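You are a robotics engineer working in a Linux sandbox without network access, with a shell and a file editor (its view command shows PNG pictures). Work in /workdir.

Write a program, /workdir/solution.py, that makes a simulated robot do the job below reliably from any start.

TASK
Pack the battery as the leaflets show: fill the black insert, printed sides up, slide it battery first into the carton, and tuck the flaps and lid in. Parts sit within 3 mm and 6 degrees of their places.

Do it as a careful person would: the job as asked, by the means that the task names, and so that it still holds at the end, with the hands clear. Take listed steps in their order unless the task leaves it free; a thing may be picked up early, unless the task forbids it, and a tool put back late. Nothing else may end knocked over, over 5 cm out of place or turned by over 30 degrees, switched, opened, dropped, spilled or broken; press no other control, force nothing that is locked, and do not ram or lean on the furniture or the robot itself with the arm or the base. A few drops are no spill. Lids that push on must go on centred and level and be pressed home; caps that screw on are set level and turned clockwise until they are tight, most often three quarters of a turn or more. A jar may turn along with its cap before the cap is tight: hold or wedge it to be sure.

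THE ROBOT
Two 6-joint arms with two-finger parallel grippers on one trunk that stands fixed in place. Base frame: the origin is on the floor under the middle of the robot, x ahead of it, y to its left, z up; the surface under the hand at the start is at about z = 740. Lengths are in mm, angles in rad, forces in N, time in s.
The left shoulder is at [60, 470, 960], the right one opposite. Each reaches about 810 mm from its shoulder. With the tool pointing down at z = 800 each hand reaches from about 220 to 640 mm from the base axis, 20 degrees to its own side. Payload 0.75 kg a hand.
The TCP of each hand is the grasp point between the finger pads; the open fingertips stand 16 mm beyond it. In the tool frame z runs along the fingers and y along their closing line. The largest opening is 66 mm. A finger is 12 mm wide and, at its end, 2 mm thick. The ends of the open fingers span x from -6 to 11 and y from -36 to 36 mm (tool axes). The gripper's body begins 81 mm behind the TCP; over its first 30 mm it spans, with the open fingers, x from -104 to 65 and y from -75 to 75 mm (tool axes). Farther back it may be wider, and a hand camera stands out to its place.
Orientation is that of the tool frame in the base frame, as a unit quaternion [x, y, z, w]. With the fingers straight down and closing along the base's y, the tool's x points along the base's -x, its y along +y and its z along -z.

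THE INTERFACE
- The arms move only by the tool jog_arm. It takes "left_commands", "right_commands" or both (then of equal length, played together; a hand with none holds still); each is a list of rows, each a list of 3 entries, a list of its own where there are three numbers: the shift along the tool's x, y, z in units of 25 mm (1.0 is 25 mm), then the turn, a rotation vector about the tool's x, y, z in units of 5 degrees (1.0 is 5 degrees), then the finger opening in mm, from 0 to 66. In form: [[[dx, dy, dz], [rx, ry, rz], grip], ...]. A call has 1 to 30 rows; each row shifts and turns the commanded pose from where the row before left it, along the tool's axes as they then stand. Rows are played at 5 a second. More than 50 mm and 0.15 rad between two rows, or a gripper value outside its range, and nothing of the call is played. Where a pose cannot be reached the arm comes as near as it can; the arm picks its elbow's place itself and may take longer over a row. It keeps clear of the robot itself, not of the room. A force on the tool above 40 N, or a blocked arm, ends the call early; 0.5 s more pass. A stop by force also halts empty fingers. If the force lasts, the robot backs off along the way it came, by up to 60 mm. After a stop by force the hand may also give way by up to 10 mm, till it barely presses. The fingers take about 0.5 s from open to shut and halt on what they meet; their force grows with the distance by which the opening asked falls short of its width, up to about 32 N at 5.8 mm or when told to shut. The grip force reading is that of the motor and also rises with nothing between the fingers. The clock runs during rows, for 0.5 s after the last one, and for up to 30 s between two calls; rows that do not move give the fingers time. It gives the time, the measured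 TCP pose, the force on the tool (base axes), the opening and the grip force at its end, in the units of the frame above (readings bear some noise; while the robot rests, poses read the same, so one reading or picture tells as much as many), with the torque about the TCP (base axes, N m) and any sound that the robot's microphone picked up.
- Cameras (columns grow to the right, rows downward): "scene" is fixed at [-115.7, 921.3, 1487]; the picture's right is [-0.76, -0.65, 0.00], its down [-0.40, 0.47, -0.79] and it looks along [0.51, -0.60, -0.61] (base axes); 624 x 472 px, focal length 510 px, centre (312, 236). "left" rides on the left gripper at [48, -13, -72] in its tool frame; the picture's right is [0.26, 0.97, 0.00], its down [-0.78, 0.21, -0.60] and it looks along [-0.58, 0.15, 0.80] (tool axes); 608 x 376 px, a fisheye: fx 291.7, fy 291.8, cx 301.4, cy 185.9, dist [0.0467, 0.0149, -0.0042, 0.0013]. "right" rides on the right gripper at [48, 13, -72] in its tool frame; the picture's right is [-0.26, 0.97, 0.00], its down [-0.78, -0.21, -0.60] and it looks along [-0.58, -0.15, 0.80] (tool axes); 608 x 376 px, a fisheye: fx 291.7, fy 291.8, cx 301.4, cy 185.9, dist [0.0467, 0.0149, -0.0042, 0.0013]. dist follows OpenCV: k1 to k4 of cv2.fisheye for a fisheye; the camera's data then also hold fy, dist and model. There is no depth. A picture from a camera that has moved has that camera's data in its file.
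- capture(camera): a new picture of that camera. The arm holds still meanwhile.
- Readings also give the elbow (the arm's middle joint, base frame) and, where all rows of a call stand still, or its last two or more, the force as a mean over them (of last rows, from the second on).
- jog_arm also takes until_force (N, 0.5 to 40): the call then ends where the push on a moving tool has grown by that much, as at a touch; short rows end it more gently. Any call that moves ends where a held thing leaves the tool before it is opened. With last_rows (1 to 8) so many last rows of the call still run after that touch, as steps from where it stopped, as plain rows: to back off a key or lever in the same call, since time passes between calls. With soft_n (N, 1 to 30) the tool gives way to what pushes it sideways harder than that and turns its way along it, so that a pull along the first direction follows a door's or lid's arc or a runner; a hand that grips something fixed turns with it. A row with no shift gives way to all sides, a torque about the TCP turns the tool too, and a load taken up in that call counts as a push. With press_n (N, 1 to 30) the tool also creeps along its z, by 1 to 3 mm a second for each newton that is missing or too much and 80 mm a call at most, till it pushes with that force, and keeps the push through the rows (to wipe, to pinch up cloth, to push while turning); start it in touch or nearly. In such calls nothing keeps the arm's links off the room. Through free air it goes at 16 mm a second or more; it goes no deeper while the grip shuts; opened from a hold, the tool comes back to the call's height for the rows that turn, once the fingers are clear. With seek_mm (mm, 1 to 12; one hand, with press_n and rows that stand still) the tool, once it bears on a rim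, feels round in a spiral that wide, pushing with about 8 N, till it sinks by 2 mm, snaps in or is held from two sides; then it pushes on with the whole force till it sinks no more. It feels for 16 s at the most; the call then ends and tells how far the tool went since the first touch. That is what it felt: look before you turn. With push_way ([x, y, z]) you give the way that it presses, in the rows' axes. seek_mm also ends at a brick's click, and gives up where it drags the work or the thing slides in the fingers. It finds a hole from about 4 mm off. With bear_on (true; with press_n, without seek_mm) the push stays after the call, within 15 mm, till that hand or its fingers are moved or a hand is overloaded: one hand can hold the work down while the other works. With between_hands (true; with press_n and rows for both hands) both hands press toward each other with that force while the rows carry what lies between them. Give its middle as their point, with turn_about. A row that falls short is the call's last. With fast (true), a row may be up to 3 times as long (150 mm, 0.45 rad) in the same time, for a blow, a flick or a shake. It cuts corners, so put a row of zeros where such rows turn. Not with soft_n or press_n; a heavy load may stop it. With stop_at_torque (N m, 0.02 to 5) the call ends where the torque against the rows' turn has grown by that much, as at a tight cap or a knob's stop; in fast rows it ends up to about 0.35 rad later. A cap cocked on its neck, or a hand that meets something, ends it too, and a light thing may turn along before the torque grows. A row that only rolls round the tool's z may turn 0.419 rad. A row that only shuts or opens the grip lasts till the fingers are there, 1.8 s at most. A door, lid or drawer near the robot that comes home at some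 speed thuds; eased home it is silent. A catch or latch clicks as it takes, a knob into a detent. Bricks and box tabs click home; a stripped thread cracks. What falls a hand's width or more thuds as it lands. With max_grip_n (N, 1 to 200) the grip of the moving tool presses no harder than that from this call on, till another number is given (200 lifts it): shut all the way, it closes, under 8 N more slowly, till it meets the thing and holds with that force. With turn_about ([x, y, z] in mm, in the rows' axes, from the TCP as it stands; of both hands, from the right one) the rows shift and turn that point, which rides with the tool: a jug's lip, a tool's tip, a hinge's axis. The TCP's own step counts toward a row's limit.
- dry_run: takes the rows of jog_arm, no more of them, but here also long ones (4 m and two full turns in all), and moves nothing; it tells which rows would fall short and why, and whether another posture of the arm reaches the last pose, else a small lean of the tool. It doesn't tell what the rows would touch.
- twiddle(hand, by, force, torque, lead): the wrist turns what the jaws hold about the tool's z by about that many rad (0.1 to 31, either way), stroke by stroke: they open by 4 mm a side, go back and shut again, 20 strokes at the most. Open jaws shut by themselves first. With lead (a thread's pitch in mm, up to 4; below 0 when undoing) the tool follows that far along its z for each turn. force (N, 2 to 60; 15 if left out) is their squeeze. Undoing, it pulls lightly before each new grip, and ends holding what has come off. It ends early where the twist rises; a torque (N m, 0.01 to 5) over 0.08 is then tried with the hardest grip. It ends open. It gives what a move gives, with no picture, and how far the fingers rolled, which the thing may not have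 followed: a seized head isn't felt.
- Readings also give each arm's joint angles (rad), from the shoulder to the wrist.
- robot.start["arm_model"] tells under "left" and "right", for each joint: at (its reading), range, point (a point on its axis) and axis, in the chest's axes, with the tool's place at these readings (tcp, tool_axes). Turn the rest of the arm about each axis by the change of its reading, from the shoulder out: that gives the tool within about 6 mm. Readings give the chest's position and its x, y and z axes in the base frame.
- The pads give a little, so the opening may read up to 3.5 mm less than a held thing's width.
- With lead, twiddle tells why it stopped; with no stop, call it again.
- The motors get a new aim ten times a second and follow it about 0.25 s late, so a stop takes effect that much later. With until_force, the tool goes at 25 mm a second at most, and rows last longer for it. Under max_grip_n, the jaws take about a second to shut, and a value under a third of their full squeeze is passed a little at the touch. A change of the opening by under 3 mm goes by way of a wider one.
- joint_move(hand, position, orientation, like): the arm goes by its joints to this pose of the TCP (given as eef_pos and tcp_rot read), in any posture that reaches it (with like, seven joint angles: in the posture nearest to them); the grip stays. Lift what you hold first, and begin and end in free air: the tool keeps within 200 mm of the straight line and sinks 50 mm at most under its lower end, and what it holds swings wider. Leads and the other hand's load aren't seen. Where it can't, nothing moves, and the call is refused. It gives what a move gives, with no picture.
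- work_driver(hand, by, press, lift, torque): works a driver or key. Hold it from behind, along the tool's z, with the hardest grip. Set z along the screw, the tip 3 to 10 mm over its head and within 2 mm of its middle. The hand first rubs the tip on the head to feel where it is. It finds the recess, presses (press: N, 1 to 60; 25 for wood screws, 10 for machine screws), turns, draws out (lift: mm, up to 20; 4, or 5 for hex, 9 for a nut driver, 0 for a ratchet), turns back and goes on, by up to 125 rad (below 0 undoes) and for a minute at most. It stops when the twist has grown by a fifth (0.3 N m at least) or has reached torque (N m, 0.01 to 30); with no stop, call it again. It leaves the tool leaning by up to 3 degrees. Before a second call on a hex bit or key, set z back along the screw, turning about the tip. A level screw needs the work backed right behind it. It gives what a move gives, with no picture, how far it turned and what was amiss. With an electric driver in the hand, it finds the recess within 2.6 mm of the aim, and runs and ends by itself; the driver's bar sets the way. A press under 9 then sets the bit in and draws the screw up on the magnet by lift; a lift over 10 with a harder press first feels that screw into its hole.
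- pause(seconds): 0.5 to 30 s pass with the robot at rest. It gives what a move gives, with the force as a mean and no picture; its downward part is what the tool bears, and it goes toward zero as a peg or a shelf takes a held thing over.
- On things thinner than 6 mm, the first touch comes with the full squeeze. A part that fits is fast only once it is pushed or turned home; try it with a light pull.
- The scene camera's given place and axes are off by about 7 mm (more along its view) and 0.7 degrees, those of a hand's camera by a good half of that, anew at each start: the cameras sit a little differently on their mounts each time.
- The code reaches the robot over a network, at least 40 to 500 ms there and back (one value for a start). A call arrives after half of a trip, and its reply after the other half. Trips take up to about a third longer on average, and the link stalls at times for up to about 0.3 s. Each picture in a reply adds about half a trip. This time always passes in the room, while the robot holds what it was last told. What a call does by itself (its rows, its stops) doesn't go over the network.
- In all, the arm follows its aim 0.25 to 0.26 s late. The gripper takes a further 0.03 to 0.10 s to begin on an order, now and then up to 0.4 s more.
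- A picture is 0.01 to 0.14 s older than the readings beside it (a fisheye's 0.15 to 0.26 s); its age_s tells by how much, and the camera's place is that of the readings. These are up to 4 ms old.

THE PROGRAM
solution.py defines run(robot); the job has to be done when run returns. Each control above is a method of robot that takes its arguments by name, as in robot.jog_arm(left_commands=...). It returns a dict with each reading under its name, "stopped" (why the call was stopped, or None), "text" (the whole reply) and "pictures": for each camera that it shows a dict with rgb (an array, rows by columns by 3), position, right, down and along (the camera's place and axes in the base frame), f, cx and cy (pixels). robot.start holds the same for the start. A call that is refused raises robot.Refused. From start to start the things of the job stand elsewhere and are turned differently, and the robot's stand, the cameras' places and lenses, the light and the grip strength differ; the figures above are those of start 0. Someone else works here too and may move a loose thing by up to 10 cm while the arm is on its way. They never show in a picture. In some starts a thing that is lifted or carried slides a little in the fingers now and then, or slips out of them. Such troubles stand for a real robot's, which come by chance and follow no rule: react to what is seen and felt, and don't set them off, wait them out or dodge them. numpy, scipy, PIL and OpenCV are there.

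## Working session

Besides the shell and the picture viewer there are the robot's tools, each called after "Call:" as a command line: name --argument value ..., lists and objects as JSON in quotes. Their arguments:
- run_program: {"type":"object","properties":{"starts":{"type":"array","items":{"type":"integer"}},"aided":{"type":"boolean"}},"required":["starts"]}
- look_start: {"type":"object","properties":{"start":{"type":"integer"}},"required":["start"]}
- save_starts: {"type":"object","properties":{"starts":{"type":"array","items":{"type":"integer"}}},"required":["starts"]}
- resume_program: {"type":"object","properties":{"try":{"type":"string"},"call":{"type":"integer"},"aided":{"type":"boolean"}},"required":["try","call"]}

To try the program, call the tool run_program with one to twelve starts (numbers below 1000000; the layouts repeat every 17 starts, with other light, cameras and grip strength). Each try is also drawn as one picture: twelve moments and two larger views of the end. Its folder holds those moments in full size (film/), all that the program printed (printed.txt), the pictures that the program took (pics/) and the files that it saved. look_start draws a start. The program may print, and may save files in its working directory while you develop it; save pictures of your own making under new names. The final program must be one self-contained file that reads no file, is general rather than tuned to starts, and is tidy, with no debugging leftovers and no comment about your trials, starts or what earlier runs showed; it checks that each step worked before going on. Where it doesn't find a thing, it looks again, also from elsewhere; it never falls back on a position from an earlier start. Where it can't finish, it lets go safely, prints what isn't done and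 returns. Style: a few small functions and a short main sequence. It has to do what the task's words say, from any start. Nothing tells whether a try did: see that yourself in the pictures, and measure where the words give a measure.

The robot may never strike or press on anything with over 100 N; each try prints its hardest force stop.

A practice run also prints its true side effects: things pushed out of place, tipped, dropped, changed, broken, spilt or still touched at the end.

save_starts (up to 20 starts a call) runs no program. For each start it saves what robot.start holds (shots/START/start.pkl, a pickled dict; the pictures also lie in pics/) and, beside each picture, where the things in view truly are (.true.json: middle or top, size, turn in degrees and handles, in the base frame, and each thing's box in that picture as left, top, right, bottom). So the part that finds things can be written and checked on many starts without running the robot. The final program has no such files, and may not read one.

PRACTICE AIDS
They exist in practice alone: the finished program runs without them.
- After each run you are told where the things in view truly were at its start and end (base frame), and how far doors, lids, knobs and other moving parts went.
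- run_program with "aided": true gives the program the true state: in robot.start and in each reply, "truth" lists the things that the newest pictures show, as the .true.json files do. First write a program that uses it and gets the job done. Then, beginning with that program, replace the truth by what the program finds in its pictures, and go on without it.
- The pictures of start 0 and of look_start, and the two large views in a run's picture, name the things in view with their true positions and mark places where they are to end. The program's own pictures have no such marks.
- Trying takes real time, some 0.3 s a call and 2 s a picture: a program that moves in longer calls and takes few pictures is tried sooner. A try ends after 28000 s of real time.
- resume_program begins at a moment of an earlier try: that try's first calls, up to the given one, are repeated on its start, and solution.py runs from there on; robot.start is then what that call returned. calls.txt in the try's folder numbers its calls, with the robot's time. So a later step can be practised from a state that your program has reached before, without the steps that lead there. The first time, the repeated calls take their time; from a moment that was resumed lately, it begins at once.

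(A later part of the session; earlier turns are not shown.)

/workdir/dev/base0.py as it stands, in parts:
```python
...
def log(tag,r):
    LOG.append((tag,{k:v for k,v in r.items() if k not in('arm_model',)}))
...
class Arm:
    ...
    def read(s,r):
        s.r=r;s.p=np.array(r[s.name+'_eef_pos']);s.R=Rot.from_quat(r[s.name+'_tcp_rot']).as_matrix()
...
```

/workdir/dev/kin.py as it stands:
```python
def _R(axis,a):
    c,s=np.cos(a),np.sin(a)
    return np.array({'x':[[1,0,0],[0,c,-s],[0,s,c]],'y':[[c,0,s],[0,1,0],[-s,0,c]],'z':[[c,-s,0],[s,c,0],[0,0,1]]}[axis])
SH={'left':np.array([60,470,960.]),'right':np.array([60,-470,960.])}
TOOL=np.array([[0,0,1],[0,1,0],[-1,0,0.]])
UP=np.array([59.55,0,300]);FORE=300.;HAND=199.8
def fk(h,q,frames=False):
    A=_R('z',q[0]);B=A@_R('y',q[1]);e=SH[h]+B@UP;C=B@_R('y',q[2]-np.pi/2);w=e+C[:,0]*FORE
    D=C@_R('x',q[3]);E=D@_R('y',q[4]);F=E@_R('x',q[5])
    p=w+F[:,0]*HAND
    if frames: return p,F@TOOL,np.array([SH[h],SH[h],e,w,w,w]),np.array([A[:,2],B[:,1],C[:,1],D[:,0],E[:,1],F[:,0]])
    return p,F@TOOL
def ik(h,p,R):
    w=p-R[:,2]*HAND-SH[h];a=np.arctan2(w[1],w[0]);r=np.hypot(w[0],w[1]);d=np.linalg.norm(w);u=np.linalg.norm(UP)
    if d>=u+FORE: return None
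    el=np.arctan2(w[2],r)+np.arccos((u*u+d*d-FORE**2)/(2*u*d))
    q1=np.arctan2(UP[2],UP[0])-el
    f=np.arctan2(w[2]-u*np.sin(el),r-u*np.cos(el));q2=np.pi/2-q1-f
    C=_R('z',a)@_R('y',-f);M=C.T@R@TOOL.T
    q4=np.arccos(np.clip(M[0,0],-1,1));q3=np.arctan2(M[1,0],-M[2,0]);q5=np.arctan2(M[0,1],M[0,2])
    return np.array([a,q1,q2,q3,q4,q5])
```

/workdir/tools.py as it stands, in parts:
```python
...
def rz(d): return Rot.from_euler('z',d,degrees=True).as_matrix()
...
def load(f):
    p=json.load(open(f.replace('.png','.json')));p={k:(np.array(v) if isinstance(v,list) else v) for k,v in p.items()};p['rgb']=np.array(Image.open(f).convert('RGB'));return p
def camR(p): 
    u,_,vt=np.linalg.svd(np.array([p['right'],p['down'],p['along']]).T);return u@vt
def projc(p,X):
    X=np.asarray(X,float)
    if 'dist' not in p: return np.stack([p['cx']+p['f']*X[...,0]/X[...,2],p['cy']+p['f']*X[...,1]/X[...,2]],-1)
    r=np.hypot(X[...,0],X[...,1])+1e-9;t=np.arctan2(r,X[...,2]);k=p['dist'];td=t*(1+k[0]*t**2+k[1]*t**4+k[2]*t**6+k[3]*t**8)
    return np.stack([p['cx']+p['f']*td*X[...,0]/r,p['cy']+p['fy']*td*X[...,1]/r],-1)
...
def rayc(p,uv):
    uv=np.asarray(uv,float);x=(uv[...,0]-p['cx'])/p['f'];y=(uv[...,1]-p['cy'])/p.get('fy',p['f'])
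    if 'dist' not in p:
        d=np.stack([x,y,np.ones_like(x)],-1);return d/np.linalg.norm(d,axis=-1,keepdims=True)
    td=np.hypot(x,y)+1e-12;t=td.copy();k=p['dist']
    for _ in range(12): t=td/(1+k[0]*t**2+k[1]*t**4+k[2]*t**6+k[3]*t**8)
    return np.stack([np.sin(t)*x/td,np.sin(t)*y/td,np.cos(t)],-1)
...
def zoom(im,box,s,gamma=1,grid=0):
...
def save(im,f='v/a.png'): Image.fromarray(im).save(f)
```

```bash
cd /workdir; python3 - <<'E'
exec(open('dev/base0.py').read());exec(open('dev/kin.py').read())
np.set_printoptions(precision=1)
for s,hh in((1,'right'),):
    L=pickle.load(open(f'runs/004_start{s}/log.pkl','rb'))
    prev=None;n=0
    for tag,r in L:
        if tag in 'f' and r['h']==hh:
            h=r['h'];R=Rot.from_quat(r[h+'_tcp_rot']).as_matrix()
            q=ik(h,np.array(r[h+'_eef_pos']),R);qc=ik(h,r['cp'],r['cR'])
            j=np.array(r[h+'_joint angles'])[[0,1,3,4,5,6]]
            if prev is not None and 10<n<42:
                print(' | '.join('%4.0f %4.0f %4.0f'%(a,b,c) for a,b,c in zip(1000*(qc-prev),1000*(j-prev),1000*(qc-j))))
            prev=j;n+=1
E
```

```text
  66   61    5 |  -68  -31  -37 |   -5  -25   20 |  -24  -28    4 |  -67  -56  -11 |   -4    2   -6
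   1    0    1 |  -11    7  -18 |   15  -26   41 |   21   18    3 |  -21    7  -28 |   53   52    1
 -42  -41   -1 |  -29    0  -29 |   60   21   39 |  -46  -41   -5 |   79   93  -14 |  -11    0  -11
  10    3    7 |   -1   11  -12 |   26   -2   28 |   55   46    9 |  -84  -62  -22 |    5    7   -2
  23   17    6 |   17   26   -9 |   31   -3   34 |  -59  -58   -1 |  -24   -8  -16 |   -9   -1   -8
  30   23    7 |  -17    1  -18 |   41    1   40 |   48   44    4 |   28   54  -26 |  -45  -41   -4
 -55  -54   -1 |  -65  -19  -46 |   61   16   45 |  -71  -68   -3 |  -47  -26  -21 |   30   27    3
  37   30    7 |  -16    0  -16 |    9  -19   28 |  -13   -7   -6 |  -84  -61  -23 |  -88  -82   -6
 -27  -26   -1 |  -20    0  -20 |   41   10   31 |    4    3    1 |    9   19  -10 |   44   36    8
  30   22    8 |  -20    2  -22 |   24   -1   25 |   36   34    2 |   -0   14  -14 |   29   25    4
  10    0   10 |  -25    0  -25 |   45    8   37 |   11    6    5 |   14   28  -14 |  -22  -14   -8
  -9   -7   -2 |  -19    0  -19 |   44    9   35 |  -15  -15   -0 |  -25  -11  -14 |    4    1    3
   2    0    2 |  -19    0  -19 |   10  -12   22 |    6    7   -1 |  -20   -9  -11 |   21   14    7
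  11    0   11 |  -20    0  -20 |   48   14   34 |   -7   -7   -0 |   -3    9  -12 |  -31  -22   -9
  -4   -2   -2 |  -21    0  -21 |   29    2   27 |   18   15    3 |  -14   -2  -12 |   22   17    5
  21   13    8 |  -14    0  -14 |   27   -2   29 |   -6   -5   -1 |   -3    6   -9 |  -20  -10  -10
   7    1    6 |  -33    0  -33 |   34   -9   43 |   -7   -7    0 |  -32   -4  -28 |   -6    0   -6
  -7   -3   -4 |  -36   -2  -34 |   21  -10   31 |   26   23    3 |    2   23  -21 |  -14   -9   -5
  -5   -2   -3 |  -27    2  -29 |   48   22   26 |   -7   -7    0 |  -44  -35   -9 |   24   23    1
   2    0    2 |  -35   -2  -33 |   25    0   25 |   -9   -9    0 |   12   28  -16 |   -5    0   -5
 -12   -9   -3 |  -17    0  -17 |   19    0   19 |    4    0    4 |  -37  -23  -14 |   -5    0   -5
  -5   -3   -2 |  -25    0  -25 |   29    0   29 |  -11   -5   -6 |  -26   -9  -17 |  -16  -11   -5
  11    3    8 |  -28    0  -28 |   16    0   16 |   15   12    3 |   12   21   -9 |  -22  -15   -7
   4    0    4 |  -21    0  -21 |    2  -19   21 |   15    9    6 |  -16    0  -16 |   13   15   -2
   6    2    4 |  -35   -1  -34 |   22   -9   31 |   -6   -4   -2 |   -3   14  -17 |   12   12   -0
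  -9   -3   -6 |  -38   -4  -34 |   45   16   29 |   -7   -7    0 |  -31  -19  -12 |    4    4   -0
  21   15    6 |   -5    7  -12 |   23   -5   28 |   -4   -6    2 |    5   23  -18 |   -8    0   -8
 -20  -17   -3 |  -14    0  -14 |   37   12   25 |  -11   -6   -5 |  -47  -30  -17 |  -14   -9   -5
  15    9    6 |  -29   -3  -26 |   29   21    8 |   10    7    3 |   11    5    6 |    8    9   -1
  -9   -6   -3 |  -36   -2  -34 |   11   -7   18 |    7    5    2 |    6   20  -14 |  -20  -16   -4
  -2    0   -2 |  -36    0  -36 |   15   -9   24 |  -22  -22    0 |  -29   -9  -20 |    1    4   -3
```

```bash
cd /workdir; python3 - <<'E'
exec(open('dev/base0.py').read());exec(open('dev/kin.py').read())
np.set_printoptions(precision=2)
def tau(h,q,r):
    p,R,P,A=fk(h,q,True);F=np.array(r[h+'_wrist_force']);T=np.array(r[h+'_wrist_torque'])
    return np.array([a@(T+np.cross((p-o)/1000,F)) for o,a in zip(P,A)])
for s,hh in((1,'right'),(14,'right')):
    L=pickle.load(open(f'runs/004_start{s}/log.pkl','rb'))
    E=[];T=[];n=0
    for tag,r in L:
        if tag in 'fm' and r['h']==hh:
            h=r['h'];R=Rot.from_quat(r[h+'_tcp_rot']).as_matrix()
            q=ik(h,np.array(r[h+'_eef_pos']),R);qc=ik(h,r['cp'],r['cR'])
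            if tag=='f': E.append(1000*(qc-q));T.append(-tau(h,q,r))
            elif s==1: print((1000*(qc-q)).round(),-tau(h,q,r),[l[:80] for l in r['text'].split('\n') if not l.startswith(('left_','right_','chest','time')) and 'allow a turn' not in l])
    E=np.array(E);T=np.array(T)
    for j in range(6):
        a=np.polyfit(E[:,j],T[:,j],1);print(j,'kp',round(a[0]*1000,1),'zero at',round(-a[1]/a[0],1),'res',np.std(T[:,j]-np.polyval(a,E[:,j])).round(3),np.percentile(E[:,j],[5,50,95]),np.percentile(T[:,j],[5,95]))
E
```

```text
[  4. -20.  38.   6. -21.   8.] [ 0.44 -1.56 -3.7   0.14 -3.45  0.06] []
[  4. -22.  41.   6. -22.   8.] [-0.29 -2.   -3.78 -0.09 -3.3   0.05] []
[  4. -23.  43.   6. -23.   8.] [ 0.63 -1.81 -3.61  0.2  -3.22  0.09] []
[  4. -24.  44.   6. -24.   8.] [-0.01 -1.3  -3.37 -0.03 -3.26  0.07] []
[  4. -26.  48.   6. -25.  10.] [-0.08 -1.94 -3.59 -0.04 -3.13  0.02] []
[  6. -33.  29.   6. -17.   5.] [0.76 0.25 3.35 0.32 2.92 0.1 ] []
[ -6.  -7.  19.  13. -17. -13.] [-0.93 -1.54 -4.34  0.37 -3.33 -0.1 ] []
[  6. -47.  47.   4. -22.  -2.] [-0.64  1.48  5.05 -0.    4.77 -0.06] []
[ -4. -34.  29.   5. -19.   9.] [-0.46 -1.19  0.81 -0.13  1.41  0.1 ] []
[ -4. -24.  16.  13.  -5.  -6.] [ 0.44 -0.63  3.05 -0.21  2.2   0.05] []
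[  4.  -5.  11.   6.  -7. -15.] [-1.01 -1.69 -4.51  0.14 -3.95 -0.1 ] []
[  5. -21.   9.   3.  -3.  -1.] [ 0.7  -0.51  2.28  0.17  2.11  0.02] []
[ 4. -1.  5.  7. -7.  0.] [ 0.38 -2.18 -4.75  0.04 -3.12  0.12] []
[-4. -5. 14.  7. -8. -5.] [-0.25 -0.77 -2.33  0.04 -2.1  -0.1 ] []
[  5. -24.  49.   7. -27.   5.] [ 0.9  -2.04 -3.72  0.13 -3.98  0.11] []
[ -7. -30.  19.   9.  -6.   4.] [0.15 0.41 4.27 0.17 3.51 0.13] []
[  7. -29.  20.   3. -10. -11.] [ 0.35  0.9   4.47  0.2   3.54 -0.11] []
[ -3. -20.  42.   4. -24.   7.] [-0.31 -2.85 -4.64 -0.13 -4.31  0.11] []
[  6. -18.   6.   8.   6.   1.] [ 1.02 -1.29  2.15  0.02  1.23  0.01] []
[  5. -21.  43.   5. -21.  -6.] [ 0.49 -2.25 -4.12 -0.1  -4.21 -0.1 ] []
[ -4. -20.  10.  10.   5. -15.] [ 0.67 -0.51  3.15 -0.33  2.17 -0.05] []
[  7. -22.  43.   1. -24.  -9.] [ 0.27 -0.49 -1.69  0.15 -2.07 -0.08] []
[ -6. -25.  11.   4.   1.   2.] [ 0.4   0.32  4.07 -0.12  3.33  0.15] []
0 kp 51.4 zero at 3.0 res 0.348 [-4.04  1.03  9.26] [-0.68  0.64]
1 kp 24.2 zero at -3.4 res 1.836 [-35.97 -19.93  -8.15] [-2.9  1.9]
2 kp 41.2 zero at 29.5 res 2.967 [ 9.75 26.61 42.23] [-4.69  4.35]
3 kp 20.1 zero at 3.0 res 0.152 [-4.33  1.6   9.55] [-0.3   0.26]
4 kp 163.6 zero at -15.3 res 2.234 [-27.55 -13.81  -4.4 ] [-4.04  3.96]
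5 kp 15.0 zero at -3.9 res 0.063 [-13.3   -4.75   3.73] [-0.14  0.13]
0 kp 23.4 zero at 4.1 res 0.286 [-3.42  0.55  5.22] [-0.53  0.43]
1 kp -3.5 zero at -133.0 res 2.086 [-34.74 -14.38   2.77] [-3.22  2.45]
2 kp 37.4 zero at 4.0 res 3.482 [-10.8    4.62  21.2 ] [-5.15  4.8 ]
3 kp 24.2 zero at 4.5 res 0.126 [-1.04  3.28  9.01] [-0.28  0.19]
4 kp 184.9 zero at 1.0 res 2.674 [-11.36   2.09  16.27] [-4.44  4.75]
5 kp 15.0 zero at -7.3 res 0.054 [-16.89  -8.3    0.47] [-0.15  0.13]
```

```bash
cd /workdir; cat > fit_ins0.py <<'E'
from tools import *
from scipy.optimize import least_squares
def px(X,Y,x0,y0): return (x0+X/4-.5,y0+Y/4-.5)
A=load('runs/003_start12/pics/016_left.png');B=load('runs/003_start12/pics/009_left.png')
# local x toward booklet end; image A: left=+x ; up = -worldx
names=['bx0','bx1','by','ax0','ax1','ay','fx0','fx1','fy','sx0','sx1','sy0','sy1','zl','za']
g0=dict(bx0=22,bx1=82,by=37,ax0=-82,ax1=6,ay=19,fx0=-50,fx1=-26,fy=40,sx0=27,sx1=77,sy0=3,sy1=31,zl=9,za=7)
ptsA=[(('bx1','-by',14),(132,247)),(('bx0','-by',14),(494,169)),(('bx0','by',14),(591,635)),(('bx1','by',14),(212,716)),
(('ax1','-ay',14),(620,253)),(('ax1','ay',14),(672,500)),(('ax0','-ay',14),(1121,188)),(('ax0','ay',14),(1174,411)),
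(('fx1','-fy',14),(782,105)),(('fx0','-fy',14),(934,92)),(('fx0','fy',14),(1043,560)),(('fx1','fy',14),(890,593)),(('fx0','-ay',14),(961,203)),(('fx0','ay',14),(1017,437)),
(('sx1','-sy1','zl'),(171,285)),(('sx0','-sy1','zl'),(477,216)),(('sx0','-sy0','zl'),(510,388)),(('sx0','sy0','zl'),(519,426)),(('sx0','sy1','zl'),(555,606)),(('sx1','sy1','zl'),(245,673)),
(('ax0','-ay','za'),(1105,205))]
ptsB=[(('bx1','-by',14),(120,1104)),(('bx0','-by',14),(470,1012)),(('bx0','by',14),(571,1446)),(('ax1','-ay',14),(609,1103)),(('ax1','ay',14),(655,1337)),(('ax0','-ay',14),(1187,1033)),(('ax0','ay',14),(1184,1277)),
(('fx1','-fy',14),(794,932)),(('fx0','-fy',14),(979,908)),(('fx0','fy',14),(1008,1400)),(('fx1','fy',14),(856,1422)),(('sx0','-sy0','zl'),(500,1217)),(('sx1','-sy0','zl'),(218,1278)),(('ax0','ay','za'),(1168,1260))]
linA=[(1,-50,(300,131)),(1,-50,(1000,36)),(1,50,(500,740)),(1,50,(1150,595)),(0,-93.5,(1185,300)),(0,93.5,(58,320))]
linB=[(1,-50,(200,1000)),(1,-50,(800,873)),(1,50,(500,1518)),(1,50,(1100,1444)),(0,-93.5,(1237,1100)),(0,93.5,(75,1200))]
def val(g,k): return k if not isinstance(k,str) else (-g[k[1:]] if k[0]=='-' else g[k])
Ro=rz(-65);po=np.array([301,131,740.])
def res(x):
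    g=dict(zip(names,x[12:]));out=[]
    for i,(p,pts,lin,o) in enumerate(((A,ptsA,linA,(140,20)),(B,ptsB,linB,(130,-210)))):
        R=Ro.T@camR(p)@Rot.from_rotvec(x[6*i:6*i+3]).as_matrix();c=Ro.T@(p['position']-po)+x[6*i+3:6*i+6]
        for k,uv in pts: out+=list(projc(p,(np.array([val(g,a) for a in k])-c)@R)-px(*uv,*o))
        for ax,v,uv in lin:
            d=R@rayc(p,px(*uv,*o));q=c+d*(14-c[2])/d[2];out.append(2*(q[ax]-v))
    return out
s=least_squares(res,np.r_[np.zeros(12),[g0[n] for n in names]])
print(np.std(s.fun),np.degrees(s.x[:3]),s.x[3:6],np.degrees(s.x[6:9]),s.x[9:12]);print({n:round(float(v),1) for n,v in zip(names,s.x[12:])})
E
python3 fit_ins0.py
```

```text
0.5209612267058967 [-0.06 -2.04 -1.24] [-2.48 -2.08 11.07] [ 0.27 -0.88 -1.58] [-5.62 -7.89  7.61]
{'bx0': 20.5, 'bx1': 79.6, 'by': 37.5, 'ax0': -85.5, 'ax1': 3.4, 'ay': 20.0, 'fx0': -54.5, 'fx1': -27.7, 'fy': 40.7, 'sx0': 24.5, 'sx1': 75.3, 'sy0': 3.3, 'sy1': 32.1, 'zl': 8.2, 'za': 6.7}
```

```bash
cd /workdir; python3 - <<'E'
from tools import *
L=pickle.load(open('runs/004_start12/log.pkl','rb'))
ims=[]
for i,(tag,r) in enumerate(L):
    if tag=='grip':
        print(L[i-1][1]['left_gripper_width'],L[i-1][1]['left_grasp_force']);ims.append(zoom(r['pictures']['left']['rgb'],(100,80,520,376),2,.5,20))
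save(np.vstack([np.hstack([ims[4],ims[0]]),np.hstack([ims[2],ims[3]])]))
E
```

```text
50.1 0.0
35.3 0.0
20.0 0.0
0.0 25.7
65.7 0.2
```

View /workdir/v/a.png

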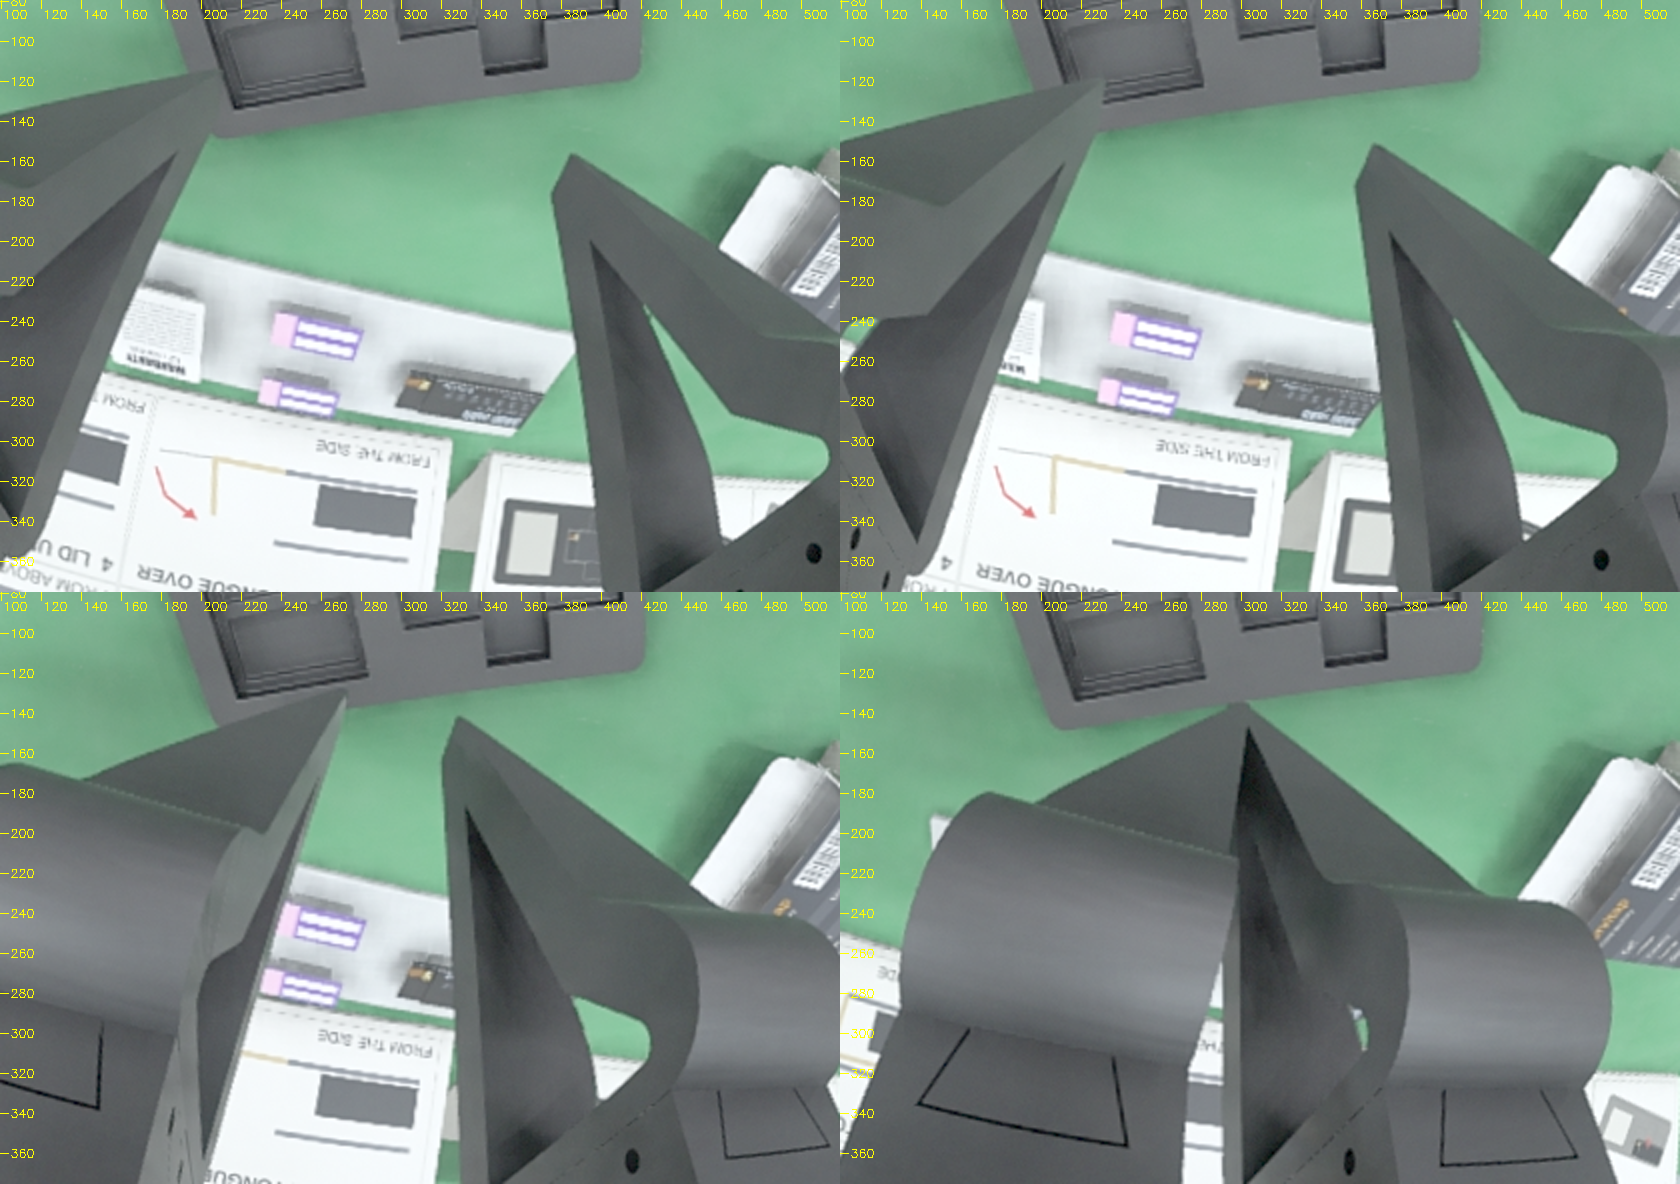

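```bash
cd /workdir; cat > dev/base1.py <<'E'
import numpy as np, cv2, pickle, time
from scipy.spatial.transform import Rotation as Rot
np.set_printoptions(precision=2,suppress=True,linewidth=200)
DOWN=np.array([[-1,0,0],[0,1,0],[0,0,-1.]])
def rz(d): return Rot.from_euler('z',d,degrees=True).as_matrix()
def rx(d): return Rot.from_euler('x',d,degrees=True).as_matrix()
def ry(d): return Rot.from_euler('y',d,degrees=True).as_matrix()
LOG=[]
def log(tag,r,**k):
    LOG.append((tag,dict({k:v for k,v in r.items() if k not in('arm_model',)},**k)))
def dump():
    pickle.dump(LOG,open('log.pkl','wb'))
class Arm:
    def __init__(s,robot,name):
        s.robot=robot;s.name=name;s.read(robot.start);s.qc=s.q.copy();s.grip=66
    def read(s,r):
        s.r=r;s.p=np.array(r[s.name+'_eef_pos']);s.R=Rot.from_quat(r[s.name+'_tcp_rot']).as_matrix();s.q=ik(s.name,s.p,s.R)
    def play(s,qs,grip=None,tag='m',**k):
        s.grip=s.grip if grip is None else grip
        rows=[];p,R=fk(s.name,s.qc)
        for q in qs:
            p2,R2=fk(s.name,q);rows.append([list(R.T@(p2-p)/25),list(np.degrees(Rot.from_matrix(R.T@R2).as_rotvec())/5),s.grip]);p,R=p2,R2
        for i in range(0,len(rows),30):
            r=s.robot.jog_arm(**{s.name+'_commands':rows[i:i+30]},**k);s.read(r)
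        s.qc=np.array(qs[-1]);log(tag,r,h=s.name,qc=s.qc,q=s.q)
        return r
    def go(s,p,R,hold=0,**k):
        q=ik(s.name,np.array(p,float),R);n=int(np.ceil(max(np.linalg.norm(fk(s.name,s.qc)[0]-p)/25,np.abs(q-s.qc).sum()/.11,1)))
        return s.play(list(np.linspace(s.qc,q,n+1)[1:])+[q]*hold,**k)
    def look(s,tag=''):
        r=s.robot.capture(camera=s.name);log(tag,r,h=s.name,state=s.r);return r
E
cat > dev/e3.py <<'E'
def run(robot):
    A={h:Arm(robot,h) for h in SH}
    park={'left':[330,430,1000],'right':[330,-430,1000]}
    car=np.array([t for t in robot.start['truth'] if t['name']=='open battery carton'][0]['centre'])
    for h,o,sg in(('left','right',1),('right','left',-1)):
        A[o].go(park[o],DOWN);a=A[h]
        for k,(p,R) in enumerate((([340,sg*330,860],DOWN),([420,sg*60,860],DOWN),([450,-sg*50,860],rx(-sg*25)@ry(-15)@DOWN))):
            a.go(p,R,hold=3);q0=a.qc.copy()
            for u in list(range(0,28,4))+list(range(28,-28,-4))+list(range(-28,29,4)):
                a.play([q0+u*.001*np.array([.5,1,1,.6,.8,.8])],tag='h%d'%k)
            a.go(p,R,hold=3,tag='pre')
            r=robot.joint_move(hand=h,position=list(map(float,p)),orientation=list(Rot.from_matrix(R).as_quat()));a.read(r);log('jm',r,h=h,qc=a.qc,q=a.q)
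            for u in (28,-28,28):
                a.play(list(np.linspace(a.qc,q0+u*.001*np.array([.5,1,1,.6,.8,.8]),8)[1:]),tag='j%d'%k)
        p=np.array([car[0]-20,car[1]-260,800.]) if h=='left' else np.array([car[0]-20,-220,810.])
        a.go(p+[0,0,80],ry(20)@DOWN)
        a.go(p,ry(30)@DOWN)
        for g in (66,56,45,37,26,15,5,0):
            a.play([a.qc]*4,grip=g);a.look('grip')
        a.go(p+[0,0,120],DOWN,grip=66)
    dump()
E
cat dev/base1.py dev/kin.py dev/e3.py > solution.py
```

```text
(no output)
```

Call:
run_program --starts '[11,28]' --aided true

```text
start 11: the program ran to its end; ended at 327 s after 294 calls; force stops 0; side effects: none; picture: runs/005_start11/film.png
truly, at the start (base frame, mm): pocket insert middle [389.0, -64.0, 747.0], turned 91.0 degrees; replacement battery middle [568.0, 184.0, 762.0], turned -96.0 degrees; warranty booklet middle [548.0, -5.0, 761.0], turned -96.0 degrees; adhesive strip pack middle [528.0, 88.0, 761.0], turned -96.0 degrees; adhesive strip pack middle [587.0, 81.0, 761.0], turned -96.0 degrees; open battery carton middle [470.0, 390.0, 780.0], turned 180.0 degrees; dust flap middle [414.0, 282.0, 781.0], turned to 105.0 degrees (shut 0.0, open 150.0); tuck tongue middle [470.0, 266.0, 768.0], turned to 80.0 degrees (shut -20.0, open 90.0); carton lid middle [470.0, 281.0, 769.0], turned to 100.0 degrees (shut 0.0, open 175.0); dust flap middle [526.0, 282.0, 781.0], turned to 105.0 degrees (shut 0.0, open 150.0); parts rest middle [559.0, 94.0, 750.0], turned -96.0 degrees
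truly, at the end (base frame, mm): pocket insert middle [389.0, -64.0, 747.0], turned 91.0 degrees; replacement battery middle [568.0, 184.0, 762.0], turned -96.0 degrees; warranty booklet middle [548.0, -5.0, 761.0], turned -96.0 degrees; adhesive strip pack middle [528.0, 88.0, 761.0], turned -96.0 degrees; adhesive strip pack middle [587.0, 81.0, 761.0], turned -96.0 degrees; open battery carton middle [470.0, 390.0, 780.0], turned 180.0 degrees; dust flap middle [414.0, 282.0, 781.0], turned to 105.0 degrees (shut 0.0, open 150.0); white cell nest middle [625.0, -388.0, 746.0], turned -90.0 degrees; carton lid middle [470.0, 281.0, 769.0], turned to 100.0 degrees (shut 0.0, open 175.0); tuck tongue middle [470.0, 266.0, 768.0], turned to 80.0 degrees (shut -20.0, open 90.0); dust flap middle [526.0, 282.0, 781.0], turned to 105.0 degrees (shut 0.0, open 150.0); blue cell nest middle [625.0, -473.0, 746.0], turned -90.0 degrees; parts rest middle [559.0, 94.0, 750.0], turned -96.0 degrees; leaflet middle [784.0, -31.0, 873.0], turned -89.0 degrees; slim sample battery middle [775.0, -397.0, 762.0], turned 0.0 degrees; yellow cell nest middle [625.0, -558.0, 746.0], turned -90.0 degrees
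truly, parts that move: dust flap turns from 0 (shut) to 150 (open) degrees: 105 at the start, 105 to 105 on the way, 105 at the end; tuck tongue turns from -20 (shut) to 90 (open) degrees: 80 at the start, 80 to 80 on the way, 80 at the end; carton lid turns from 0 (shut) to 175 (open) degrees: 100 at the start, 100 to 100 on the way, 100 at the end; dust flap turns from 0 (shut) to 150 (open) degrees: 105 at the start, 105 to 105 on the way, 105 at the end

start 28: the program ran to its end; ended at 356 s after 295 calls; force stops 0; side effects: none; picture: runs/005_start28/film.png
truly, at the start (base frame, mm): pocket insert middle [389.0, -64.0, 747.0], turned 91.0 degrees; replacement battery middle [568.0, 184.0, 762.0], turned -96.0 degrees; warranty booklet middle [548.0, -5.0, 761.0], turned -96.0 degrees; adhesive strip pack middle [528.0, 88.0, 761.0], turned -96.0 degrees; adhesive strip pack middle [587.0, 81.0, 761.0], turned -96.0 degrees; open battery carton middle [470.0, 390.0, 780.0], turned 180.0 degrees; tuck tongue middle [470.0, 266.0, 768.0], turned to 80.0 degrees (shut -20.0, open 90.0); carton lid middle [470.0, 281.0, 769.0], turned to 100.0 degrees (shut 0.0, open 175.0); parts rest middle [559.0, 94.0, 750.0], turned -96.0 degrees; dust flap middle [526.0, 282.0, 781.0], turned to 105.0 degrees (shut 0.0, open 150.0)
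truly, at the end (base frame, mm): pocket insert middle [389.0, -64.0, 747.0], turned 91.0 degrees; replacement battery middle [568.0, 184.0, 762.0], turned -96.0 degrees; warranty booklet middle [548.0, -5.0, 761.0], turned -96.0 degrees; adhesive strip pack middle [528.0, 88.0, 761.0], turned -96.0 degrees; adhesive strip pack middle [587.0, 81.0, 761.0], turned -96.0 degrees; open battery carton middle [470.0, 390.0, 780.0], turned 180.0 degrees; dust flap middle [414.0, 282.0, 781.0], turned to 105.0 degrees (shut 0.0, open 150.0); white cell nest middle [625.0, -388.0, 746.0], turned -90.0 degrees; carton lid middle [470.0, 281.0, 769.0], turned to 100.0 degrees (shut 0.0, open 175.0); tuck tongue middle [470.0, 266.0, 768.0], turned to 80.0 degrees (shut -20.0, open 90.0); blue cell nest middle [625.0, -473.0, 746.0], turned -90.0 degrees; parts rest middle [559.0, 94.0, 750.0], turned -96.0 degrees; leaflet middle [784.0, -31.0, 873.0], turned -89.0 degrees; slim sample battery middle [775.0, -397.0, 762.0], turned 0.0 degrees; yellow cell nest middle [625.0, -558.0, 746.0], turned -90.0 degrees; short sample battery middle [775.0, -475.0, 762.0], turned 0.0 degrees
truly, parts that move: tuck tongue turns from -20 (shut) to 90 (open) degrees: 80 at the start, 80 to 80 on the way, 80 at the end; carton lid turns from 0 (shut) to 175 (open) degrees: 100 at the start, 100 to 100 on the way, 100 at the end; dust flap turns from 0 (shut) to 150 (open) degrees: 105 at the start, 105 to 105 on the way, 105 at the end; dust flap turns from 0 (shut) to 150 (open) degrees: 105 at the start, 105 to 105 on the way, 105 at the end; dust flap turns from 0 (shut) to 150 (open) degrees: 105 at the start, 105 to 105 on the way, 105 at the end
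```

```bash
cd /workdir; cat >> tools.py <<'E'
def plot(series,w=300,h=240,title=''):
    im=np.full((h,w,3),255,np.uint8);al=np.vstack([np.c_[x,y] for x,y in series]);lo=al.min(0);hi=al.max(0);sp=np.maximum(hi-lo,1e-9)
    cols=[(220,0,0),(0,150,0),(0,0,220),(200,120,0),(150,0,150),(0,150,150)]
    f=lambda P:np.c_[25+(P[:,0]-lo[0])/sp[0]*(w-35),h-18-(P[:,1]-lo[1])/sp[1]*(h-36)].astype(np.int32)
    o=f(np.zeros((1,2)))[0];cv2.line(im,(0,int(o[1])),(w,int(o[1])),(200,200,200));cv2.line(im,(int(o[0]),0),(int(o[0]),h),(200,200,200))
    for k,(x,y) in enumerate(series):
        cv2.polylines(im,[f(np.c_[x,y])],False,cols[k%6],1,cv2.LINE_AA)
    cv2.putText(im,'%s x %.0f..%.0f y %.1f..%.1f'%(title,lo[0],hi[0],lo[1],hi[1]),(2,12),0,.42,(0,0,0))
    return im
def tile(ims,cols):
    h=max(i.shape[0] for i in ims);w=max(i.shape[1] for i in ims);M=np.zeros((h*-(-len(ims)//cols),w*cols,3),np.uint8)
    for k,i in enumerate(ims): M[k//cols*h:k//cols*h+i.shape[0],k%cols*w:k%cols*w+i.shape[1]]=i
    return M
E
python3 - <<'E'
from tools import *
ims=[]
for s,h in((11,'left'),(11,'right'),(28,'left')):
    L=pickle.load(open(f'runs/005_start{s}/log.pkl','rb'))
    D={k:np.array([(r['qc'],r['q']) for t,r in L if t==k and r['h']==h])*1000 for k in ['h0','h1','h2','j0','j1','j2','jm','pre']}
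    for j in range(6):
        ims.append(plot([(D[k][:,0,j]-D[k][0,0,j],D[k][:,1,j]-D[k][0,0,j]) for k in ['h0','h1','h2']],260,220,f'j{j}'))
    for k in range(3):
        e=lambda a:(a[...,0,:]-a[...,1,:]).round().astype(int)
        print(s,h,k,'up',e(D['h%d'%k][-1]),'down',e(D['h%d'%k][21]),'jm',e(D['jm'][k]),*e(D['j%d'%k]))
save(tile(ims,6))
E
```

```text
11 left 0 up [ 2  7  7 14 -1 -7] down [ -6 -11  -7  12   2 -13] jm [-4 -9 -5  2  1 -2] [10 -2 -4 -4  3 12] [ -6 -19 -13   3  -9  -7] [ 3 -2  0  5 -2  5]
11 left 1 up [ 4 -9 -6  2 -5  7] down [ -2 -38 -14  -4  -8   0] jm [ -3 -36 -11  -4  -3  -2] [ 4 -7 -9  1  0  4] [ -4 -41  -6  -1 -10  -6] [  3 -12   1   3  -6   1]
11 left 2 up [ 3 -9 -1  4 -5  0] down [ -5 -41 -12   0 -12  -2] jm [ -4 -36 -16  -5  -8   3] [  7 -11  -2  -4  -2  14] [ -5 -42 -16   1  -7  -3] [ 6 -7 -9 -2  1  8]
11 right 0 up [  1  12   2 -11   6  12] down [ -8 -10  -8 -13   1  -3] jm [ -4 -11  -7   2   3  -2] [ 4 -1  0  1  1  3] [ -5 -18 -19  -3  -2  -8] [ 7 -2  1  0 -2 12]
11 right 1 up [ 3 -9 -3  5 -4  9] down [ -7 -33  -9   1   1  -3] jm [ -5 -35 -12  -2  -2  -3] [ 2 -8 -6  2  7 -1] [ -4 -37 -11   2  -3  -5] [ 4 -8  2  2 -1  4]
11 right 2 up [  4 -11  -7   0  -4   3] down [ -5 -41 -13  -1  -8  -2] jm [ -3 -38 -10  -6  -5   4] [  5 -11   0   0  -5   8] [ -3 -40 -15   1  -6 -11] [ 4 -9 -3  2 -3  6]
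28 left 0 up [  1  11   4  22   4 -10] down [ -7  -9  -8  24  -3 -18] jm [ -3  -4 -12   5   0  -6] [ 3 -5  0  2  0  7] [ -6 -17 -19  -1   1  -8] [ 3  0 -3  1  4  4]
28 left 1 up [ 4 -9  2 -1 -2  3] down [ -3 -39 -12  -7  -6  -2] jm [ -4 -34 -10   0   1  -4] [ 3 -9 -5  4  4  7] [ -6 -35 -18   3  -2 -12] [ 5 -7 -4  4  1  2]
28 left 2 up [  3  -8 -11  -2   0   5] down [ -4 -38 -16   0  -3   1] jm [ -4 -38 -10  -3 -10  -4] [ 5 -9 -7  1  2  0] [ -2 -39 -23  -2   3   3] [  3 -10  -5   8  -1   3]
```

View /workdir/v/a.png

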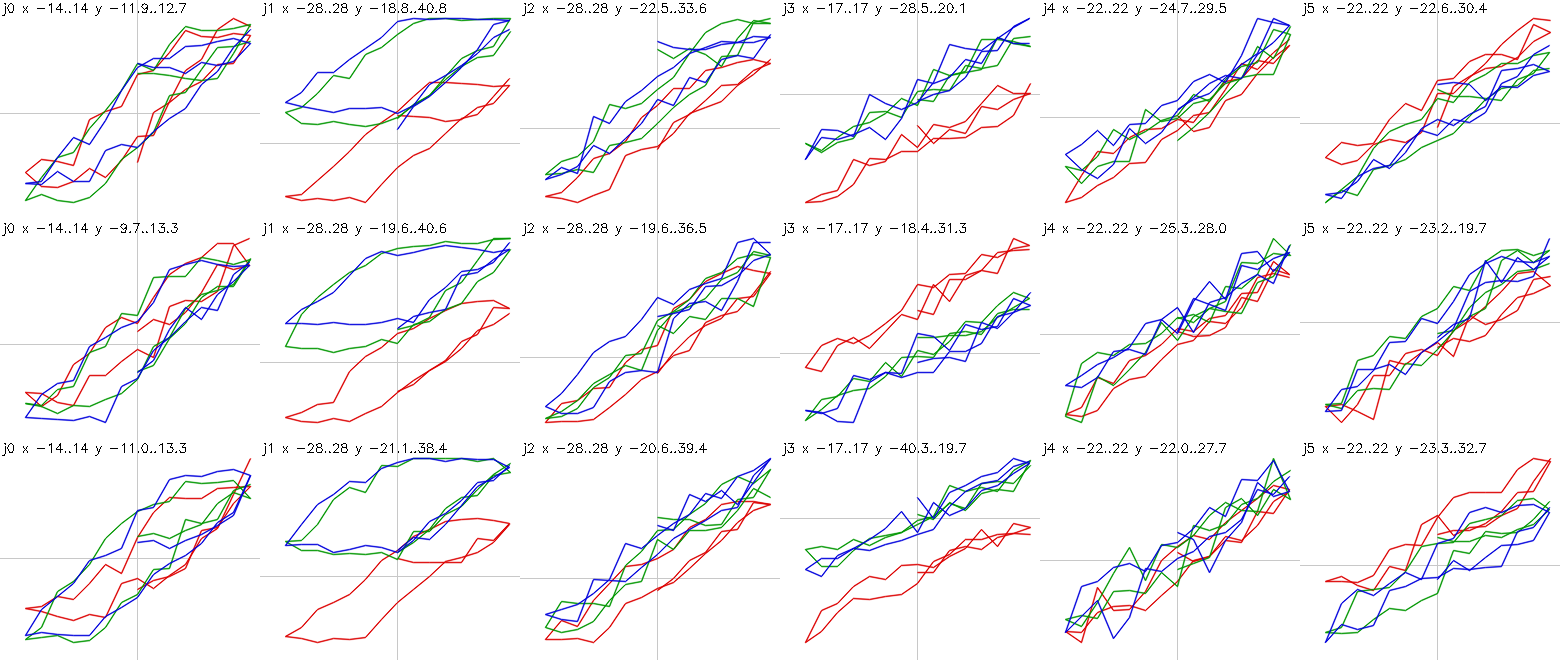

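```bash
cd /workdir; python3 - <<'E'
from tools import *
ims=[]
for s,h in((11,'left'),(28,'right')):
    L=pickle.load(open(f'runs/005_start{s}/log.pkl','rb'))
    sg=np.array([-1,1,1,-1,1,-1]) if h=='left' else np.ones(6)
    D={k:np.array([(r['qc'],r['q'],np.array(r[h+'_joint angles'])[[0,1,3,4,5,6]]*sg) for t,r in L if t==k and r['h']==h])*1000 for k in ['h0','h1','h2','j0','j1','j2','jm','pre']}
    for j in range(6):
        ims.append(plot([(D[k][:,0,j]-D[k][0,0,j],D[k][:,2,j]-D[k][0,0,j]) for k in ['h0','h1','h2']],260,220,f'j{j}'))
    for k in ['h0','h1','h2']: print((D[k][:,1]-D[k][:,2]).mean(0),(D[k][:,1]-D[k][:,2]).std(0))
save(tile(ims,6))
E
```

```text
[-0.24 -0.44  0.25  0.35 -0.59 -1.13] [0.99 0.68 0.83 0.85 1.14 1.02]
[ 0.14 -0.33 -0.01  0.65 -0.43 -1.34] [0.72 1.12 1.49 1.13 1.5  1.26]
[ 0.09 -0.4   0.79  1.18 -0.91 -1.78] [0.63 0.98 1.21 1.49 1.5  1.73]
[-0.01 -0.56  0.07 -0.6  -0.53  1.08] [0.69 0.8  0.7  1.13 1.14 1.38]
[ 0.24 -0.58  0.87 -0.31 -1.08  0.56] [0.66 0.8  1.31 0.82 1.25 1.19]
[ 0.05 -0.4   0.9  -0.78 -1.09  1.04] [0.48 1.02 1.72 1.33 1.78 1.62]
```

View /workdir/v/a.png

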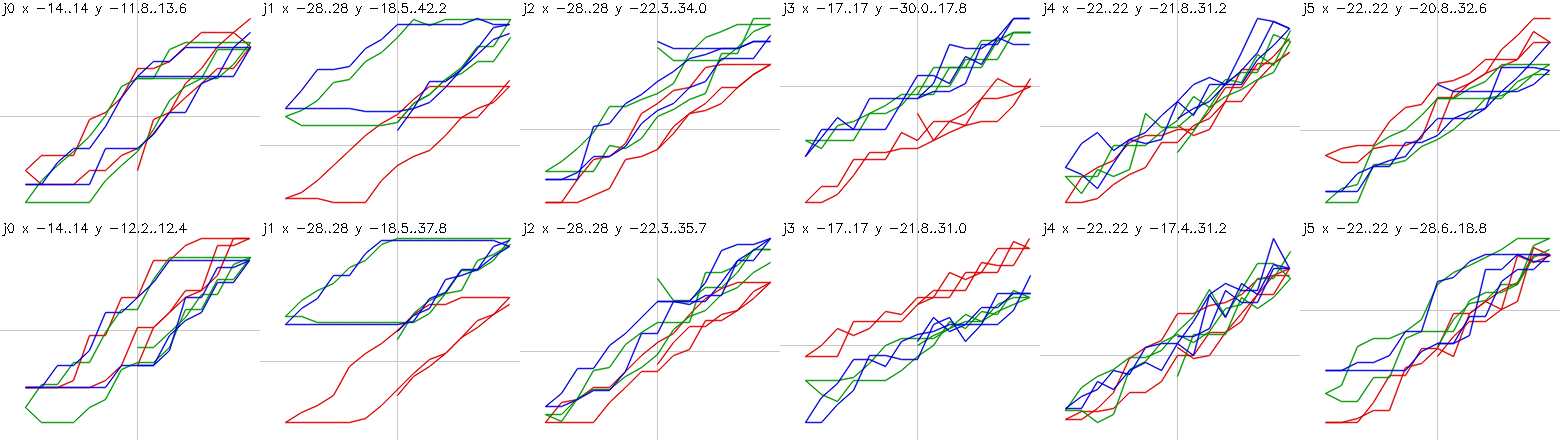

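```bash
cd /workdir; python3 - <<'E'
from tools import *
L=pickle.load(open('runs/005_start11/log.pkl','rb'))
ims=[]
for i,(tag,r) in enumerate(L):
    if tag=='grip':
        h=r['h'];p=r['pictures'][h];st=r['state']
        R=Rot.from_quat(st[h+'_tcp_rot']).as_matrix()
        print(h,st[h+'_gripper_width'],R.T@(p['position']-st[h+'_eef_pos']),(R.T@camR(p)).T.ravel().round(3)[[0,1,2,6,7,8]],p['f'],p['cx'],p['cy'],p['dist'])
        ims.append(zoom(p['rgb'],(0,60,608,376),1.5,.6,20))
save(tile([ims[0],ims[3],ims[8],ims[11]],2))
E
```

```text
left 65.7 [ 47.43 -13.37 -71.99] [ 0.25  0.97 -0.   -0.58  0.15  0.8 ] 291.7 301.4 185.9 [ 0.05  0.01 -0.    0.  ]
left 55.9 [ 47.46 -13.42 -72.09] [ 0.26  0.97 -0.   -0.58  0.15  0.8 ] 291.7 301.4 185.9 [ 0.05  0.01 -0.    0.  ]
left 45.2 [ 47.53 -13.33 -71.81] [ 0.26  0.97 -0.   -0.58  0.15  0.8 ] 291.7 301.4 185.9 [ 0.05  0.01 -0.    0.  ]
left 37.2 [ 47.58 -13.33 -71.9 ] [ 0.26  0.97 -0.   -0.58  0.15  0.8 ] 291.7 301.4 185.9 [ 0.05  0.01 -0.    0.  ]
left 26.1 [ 47.64 -13.53 -72.09] [ 0.25  0.97 -0.   -0.58  0.15  0.8 ] 291.7 301.4 185.9 [ 0.05  0.01 -0.    0.  ]
left 14.8 [ 47.59 -13.34 -72.  ] [ 0.25  0.97 -0.   -0.58  0.15  0.8 ] 291.7 301.4 185.9 [ 0.05  0.01 -0.    0.  ]
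left 5.8 [ 47.54 -13.5  -71.87] [ 0.26  0.97 -0.   -0.58  0.15  0.8 ] 291.7 301.4 185.9 [ 0.05  0.01 -0.    0.  ]
left 0.3 [ 47.46 -13.34 -71.95] [ 0.26  0.97 -0.   -0.58  0.15  0.8 ] 291.7 301.4 185.9 [ 0.05  0.01 -0.    0.  ]
right 66.0 [ 46.98  12.02 -72.16] [-0.26  0.97 -0.   -0.58 -0.15  0.8 ] 291.7 301.4 185.9 [ 0.05  0.01 -0.    0.  ]
right 56.2 [ 47.37  12.47 -72.13] [-0.26  0.97  0.   -0.58 -0.15  0.8 ] 291.7 301.4 185.9 [ 0.05  0.01 -0.    0.  ]
right 45.0 [ 47.23  12.   -72.36] [-0.26  0.97 -0.   -0.58 -0.15  0.8 ] 291.7 301.4 185.9 [ 0.05  0.01 -0.    0.  ]
right 36.8 [ 47.21  11.98 -72.41] [-0.26  0.97 -0.   -0.58 -0.15  0.8 ] 291.7 301.4 185.9 [ 0.05  0.01 -0.    0.  ]
right 26.1 [ 47.28  12.01 -72.19] [-0.26  0.97 -0.   -0.58 -0.15  0.8 ] 291.7 301.4 185.9 [ 0.05  0.01 -0.    0.  ]
right 15.1 [ 47.15  11.85 -72.3 ] [-0.26  0.97 -0.   -0.58 -0.15  0.8 ] 291.7 301.4 185.9 [ 0.05  0.01 -0.    0.  ]
right 6.0 [ 47.23  12.01 -72.23] [-0.26  0.97 -0.   -0.58 -0.15  0.8 ] 291.7 301.4 185.9 [ 0.05  0.01 -0.    0.  ]
right 0.0 [ 47.28  11.85 -72.47] [-0.26  0.97 -0.   -0.58 -0.15  0.8 ] 291.7 301.4 185.9 [ 0.05  0.01 -0.    0.  ]
```

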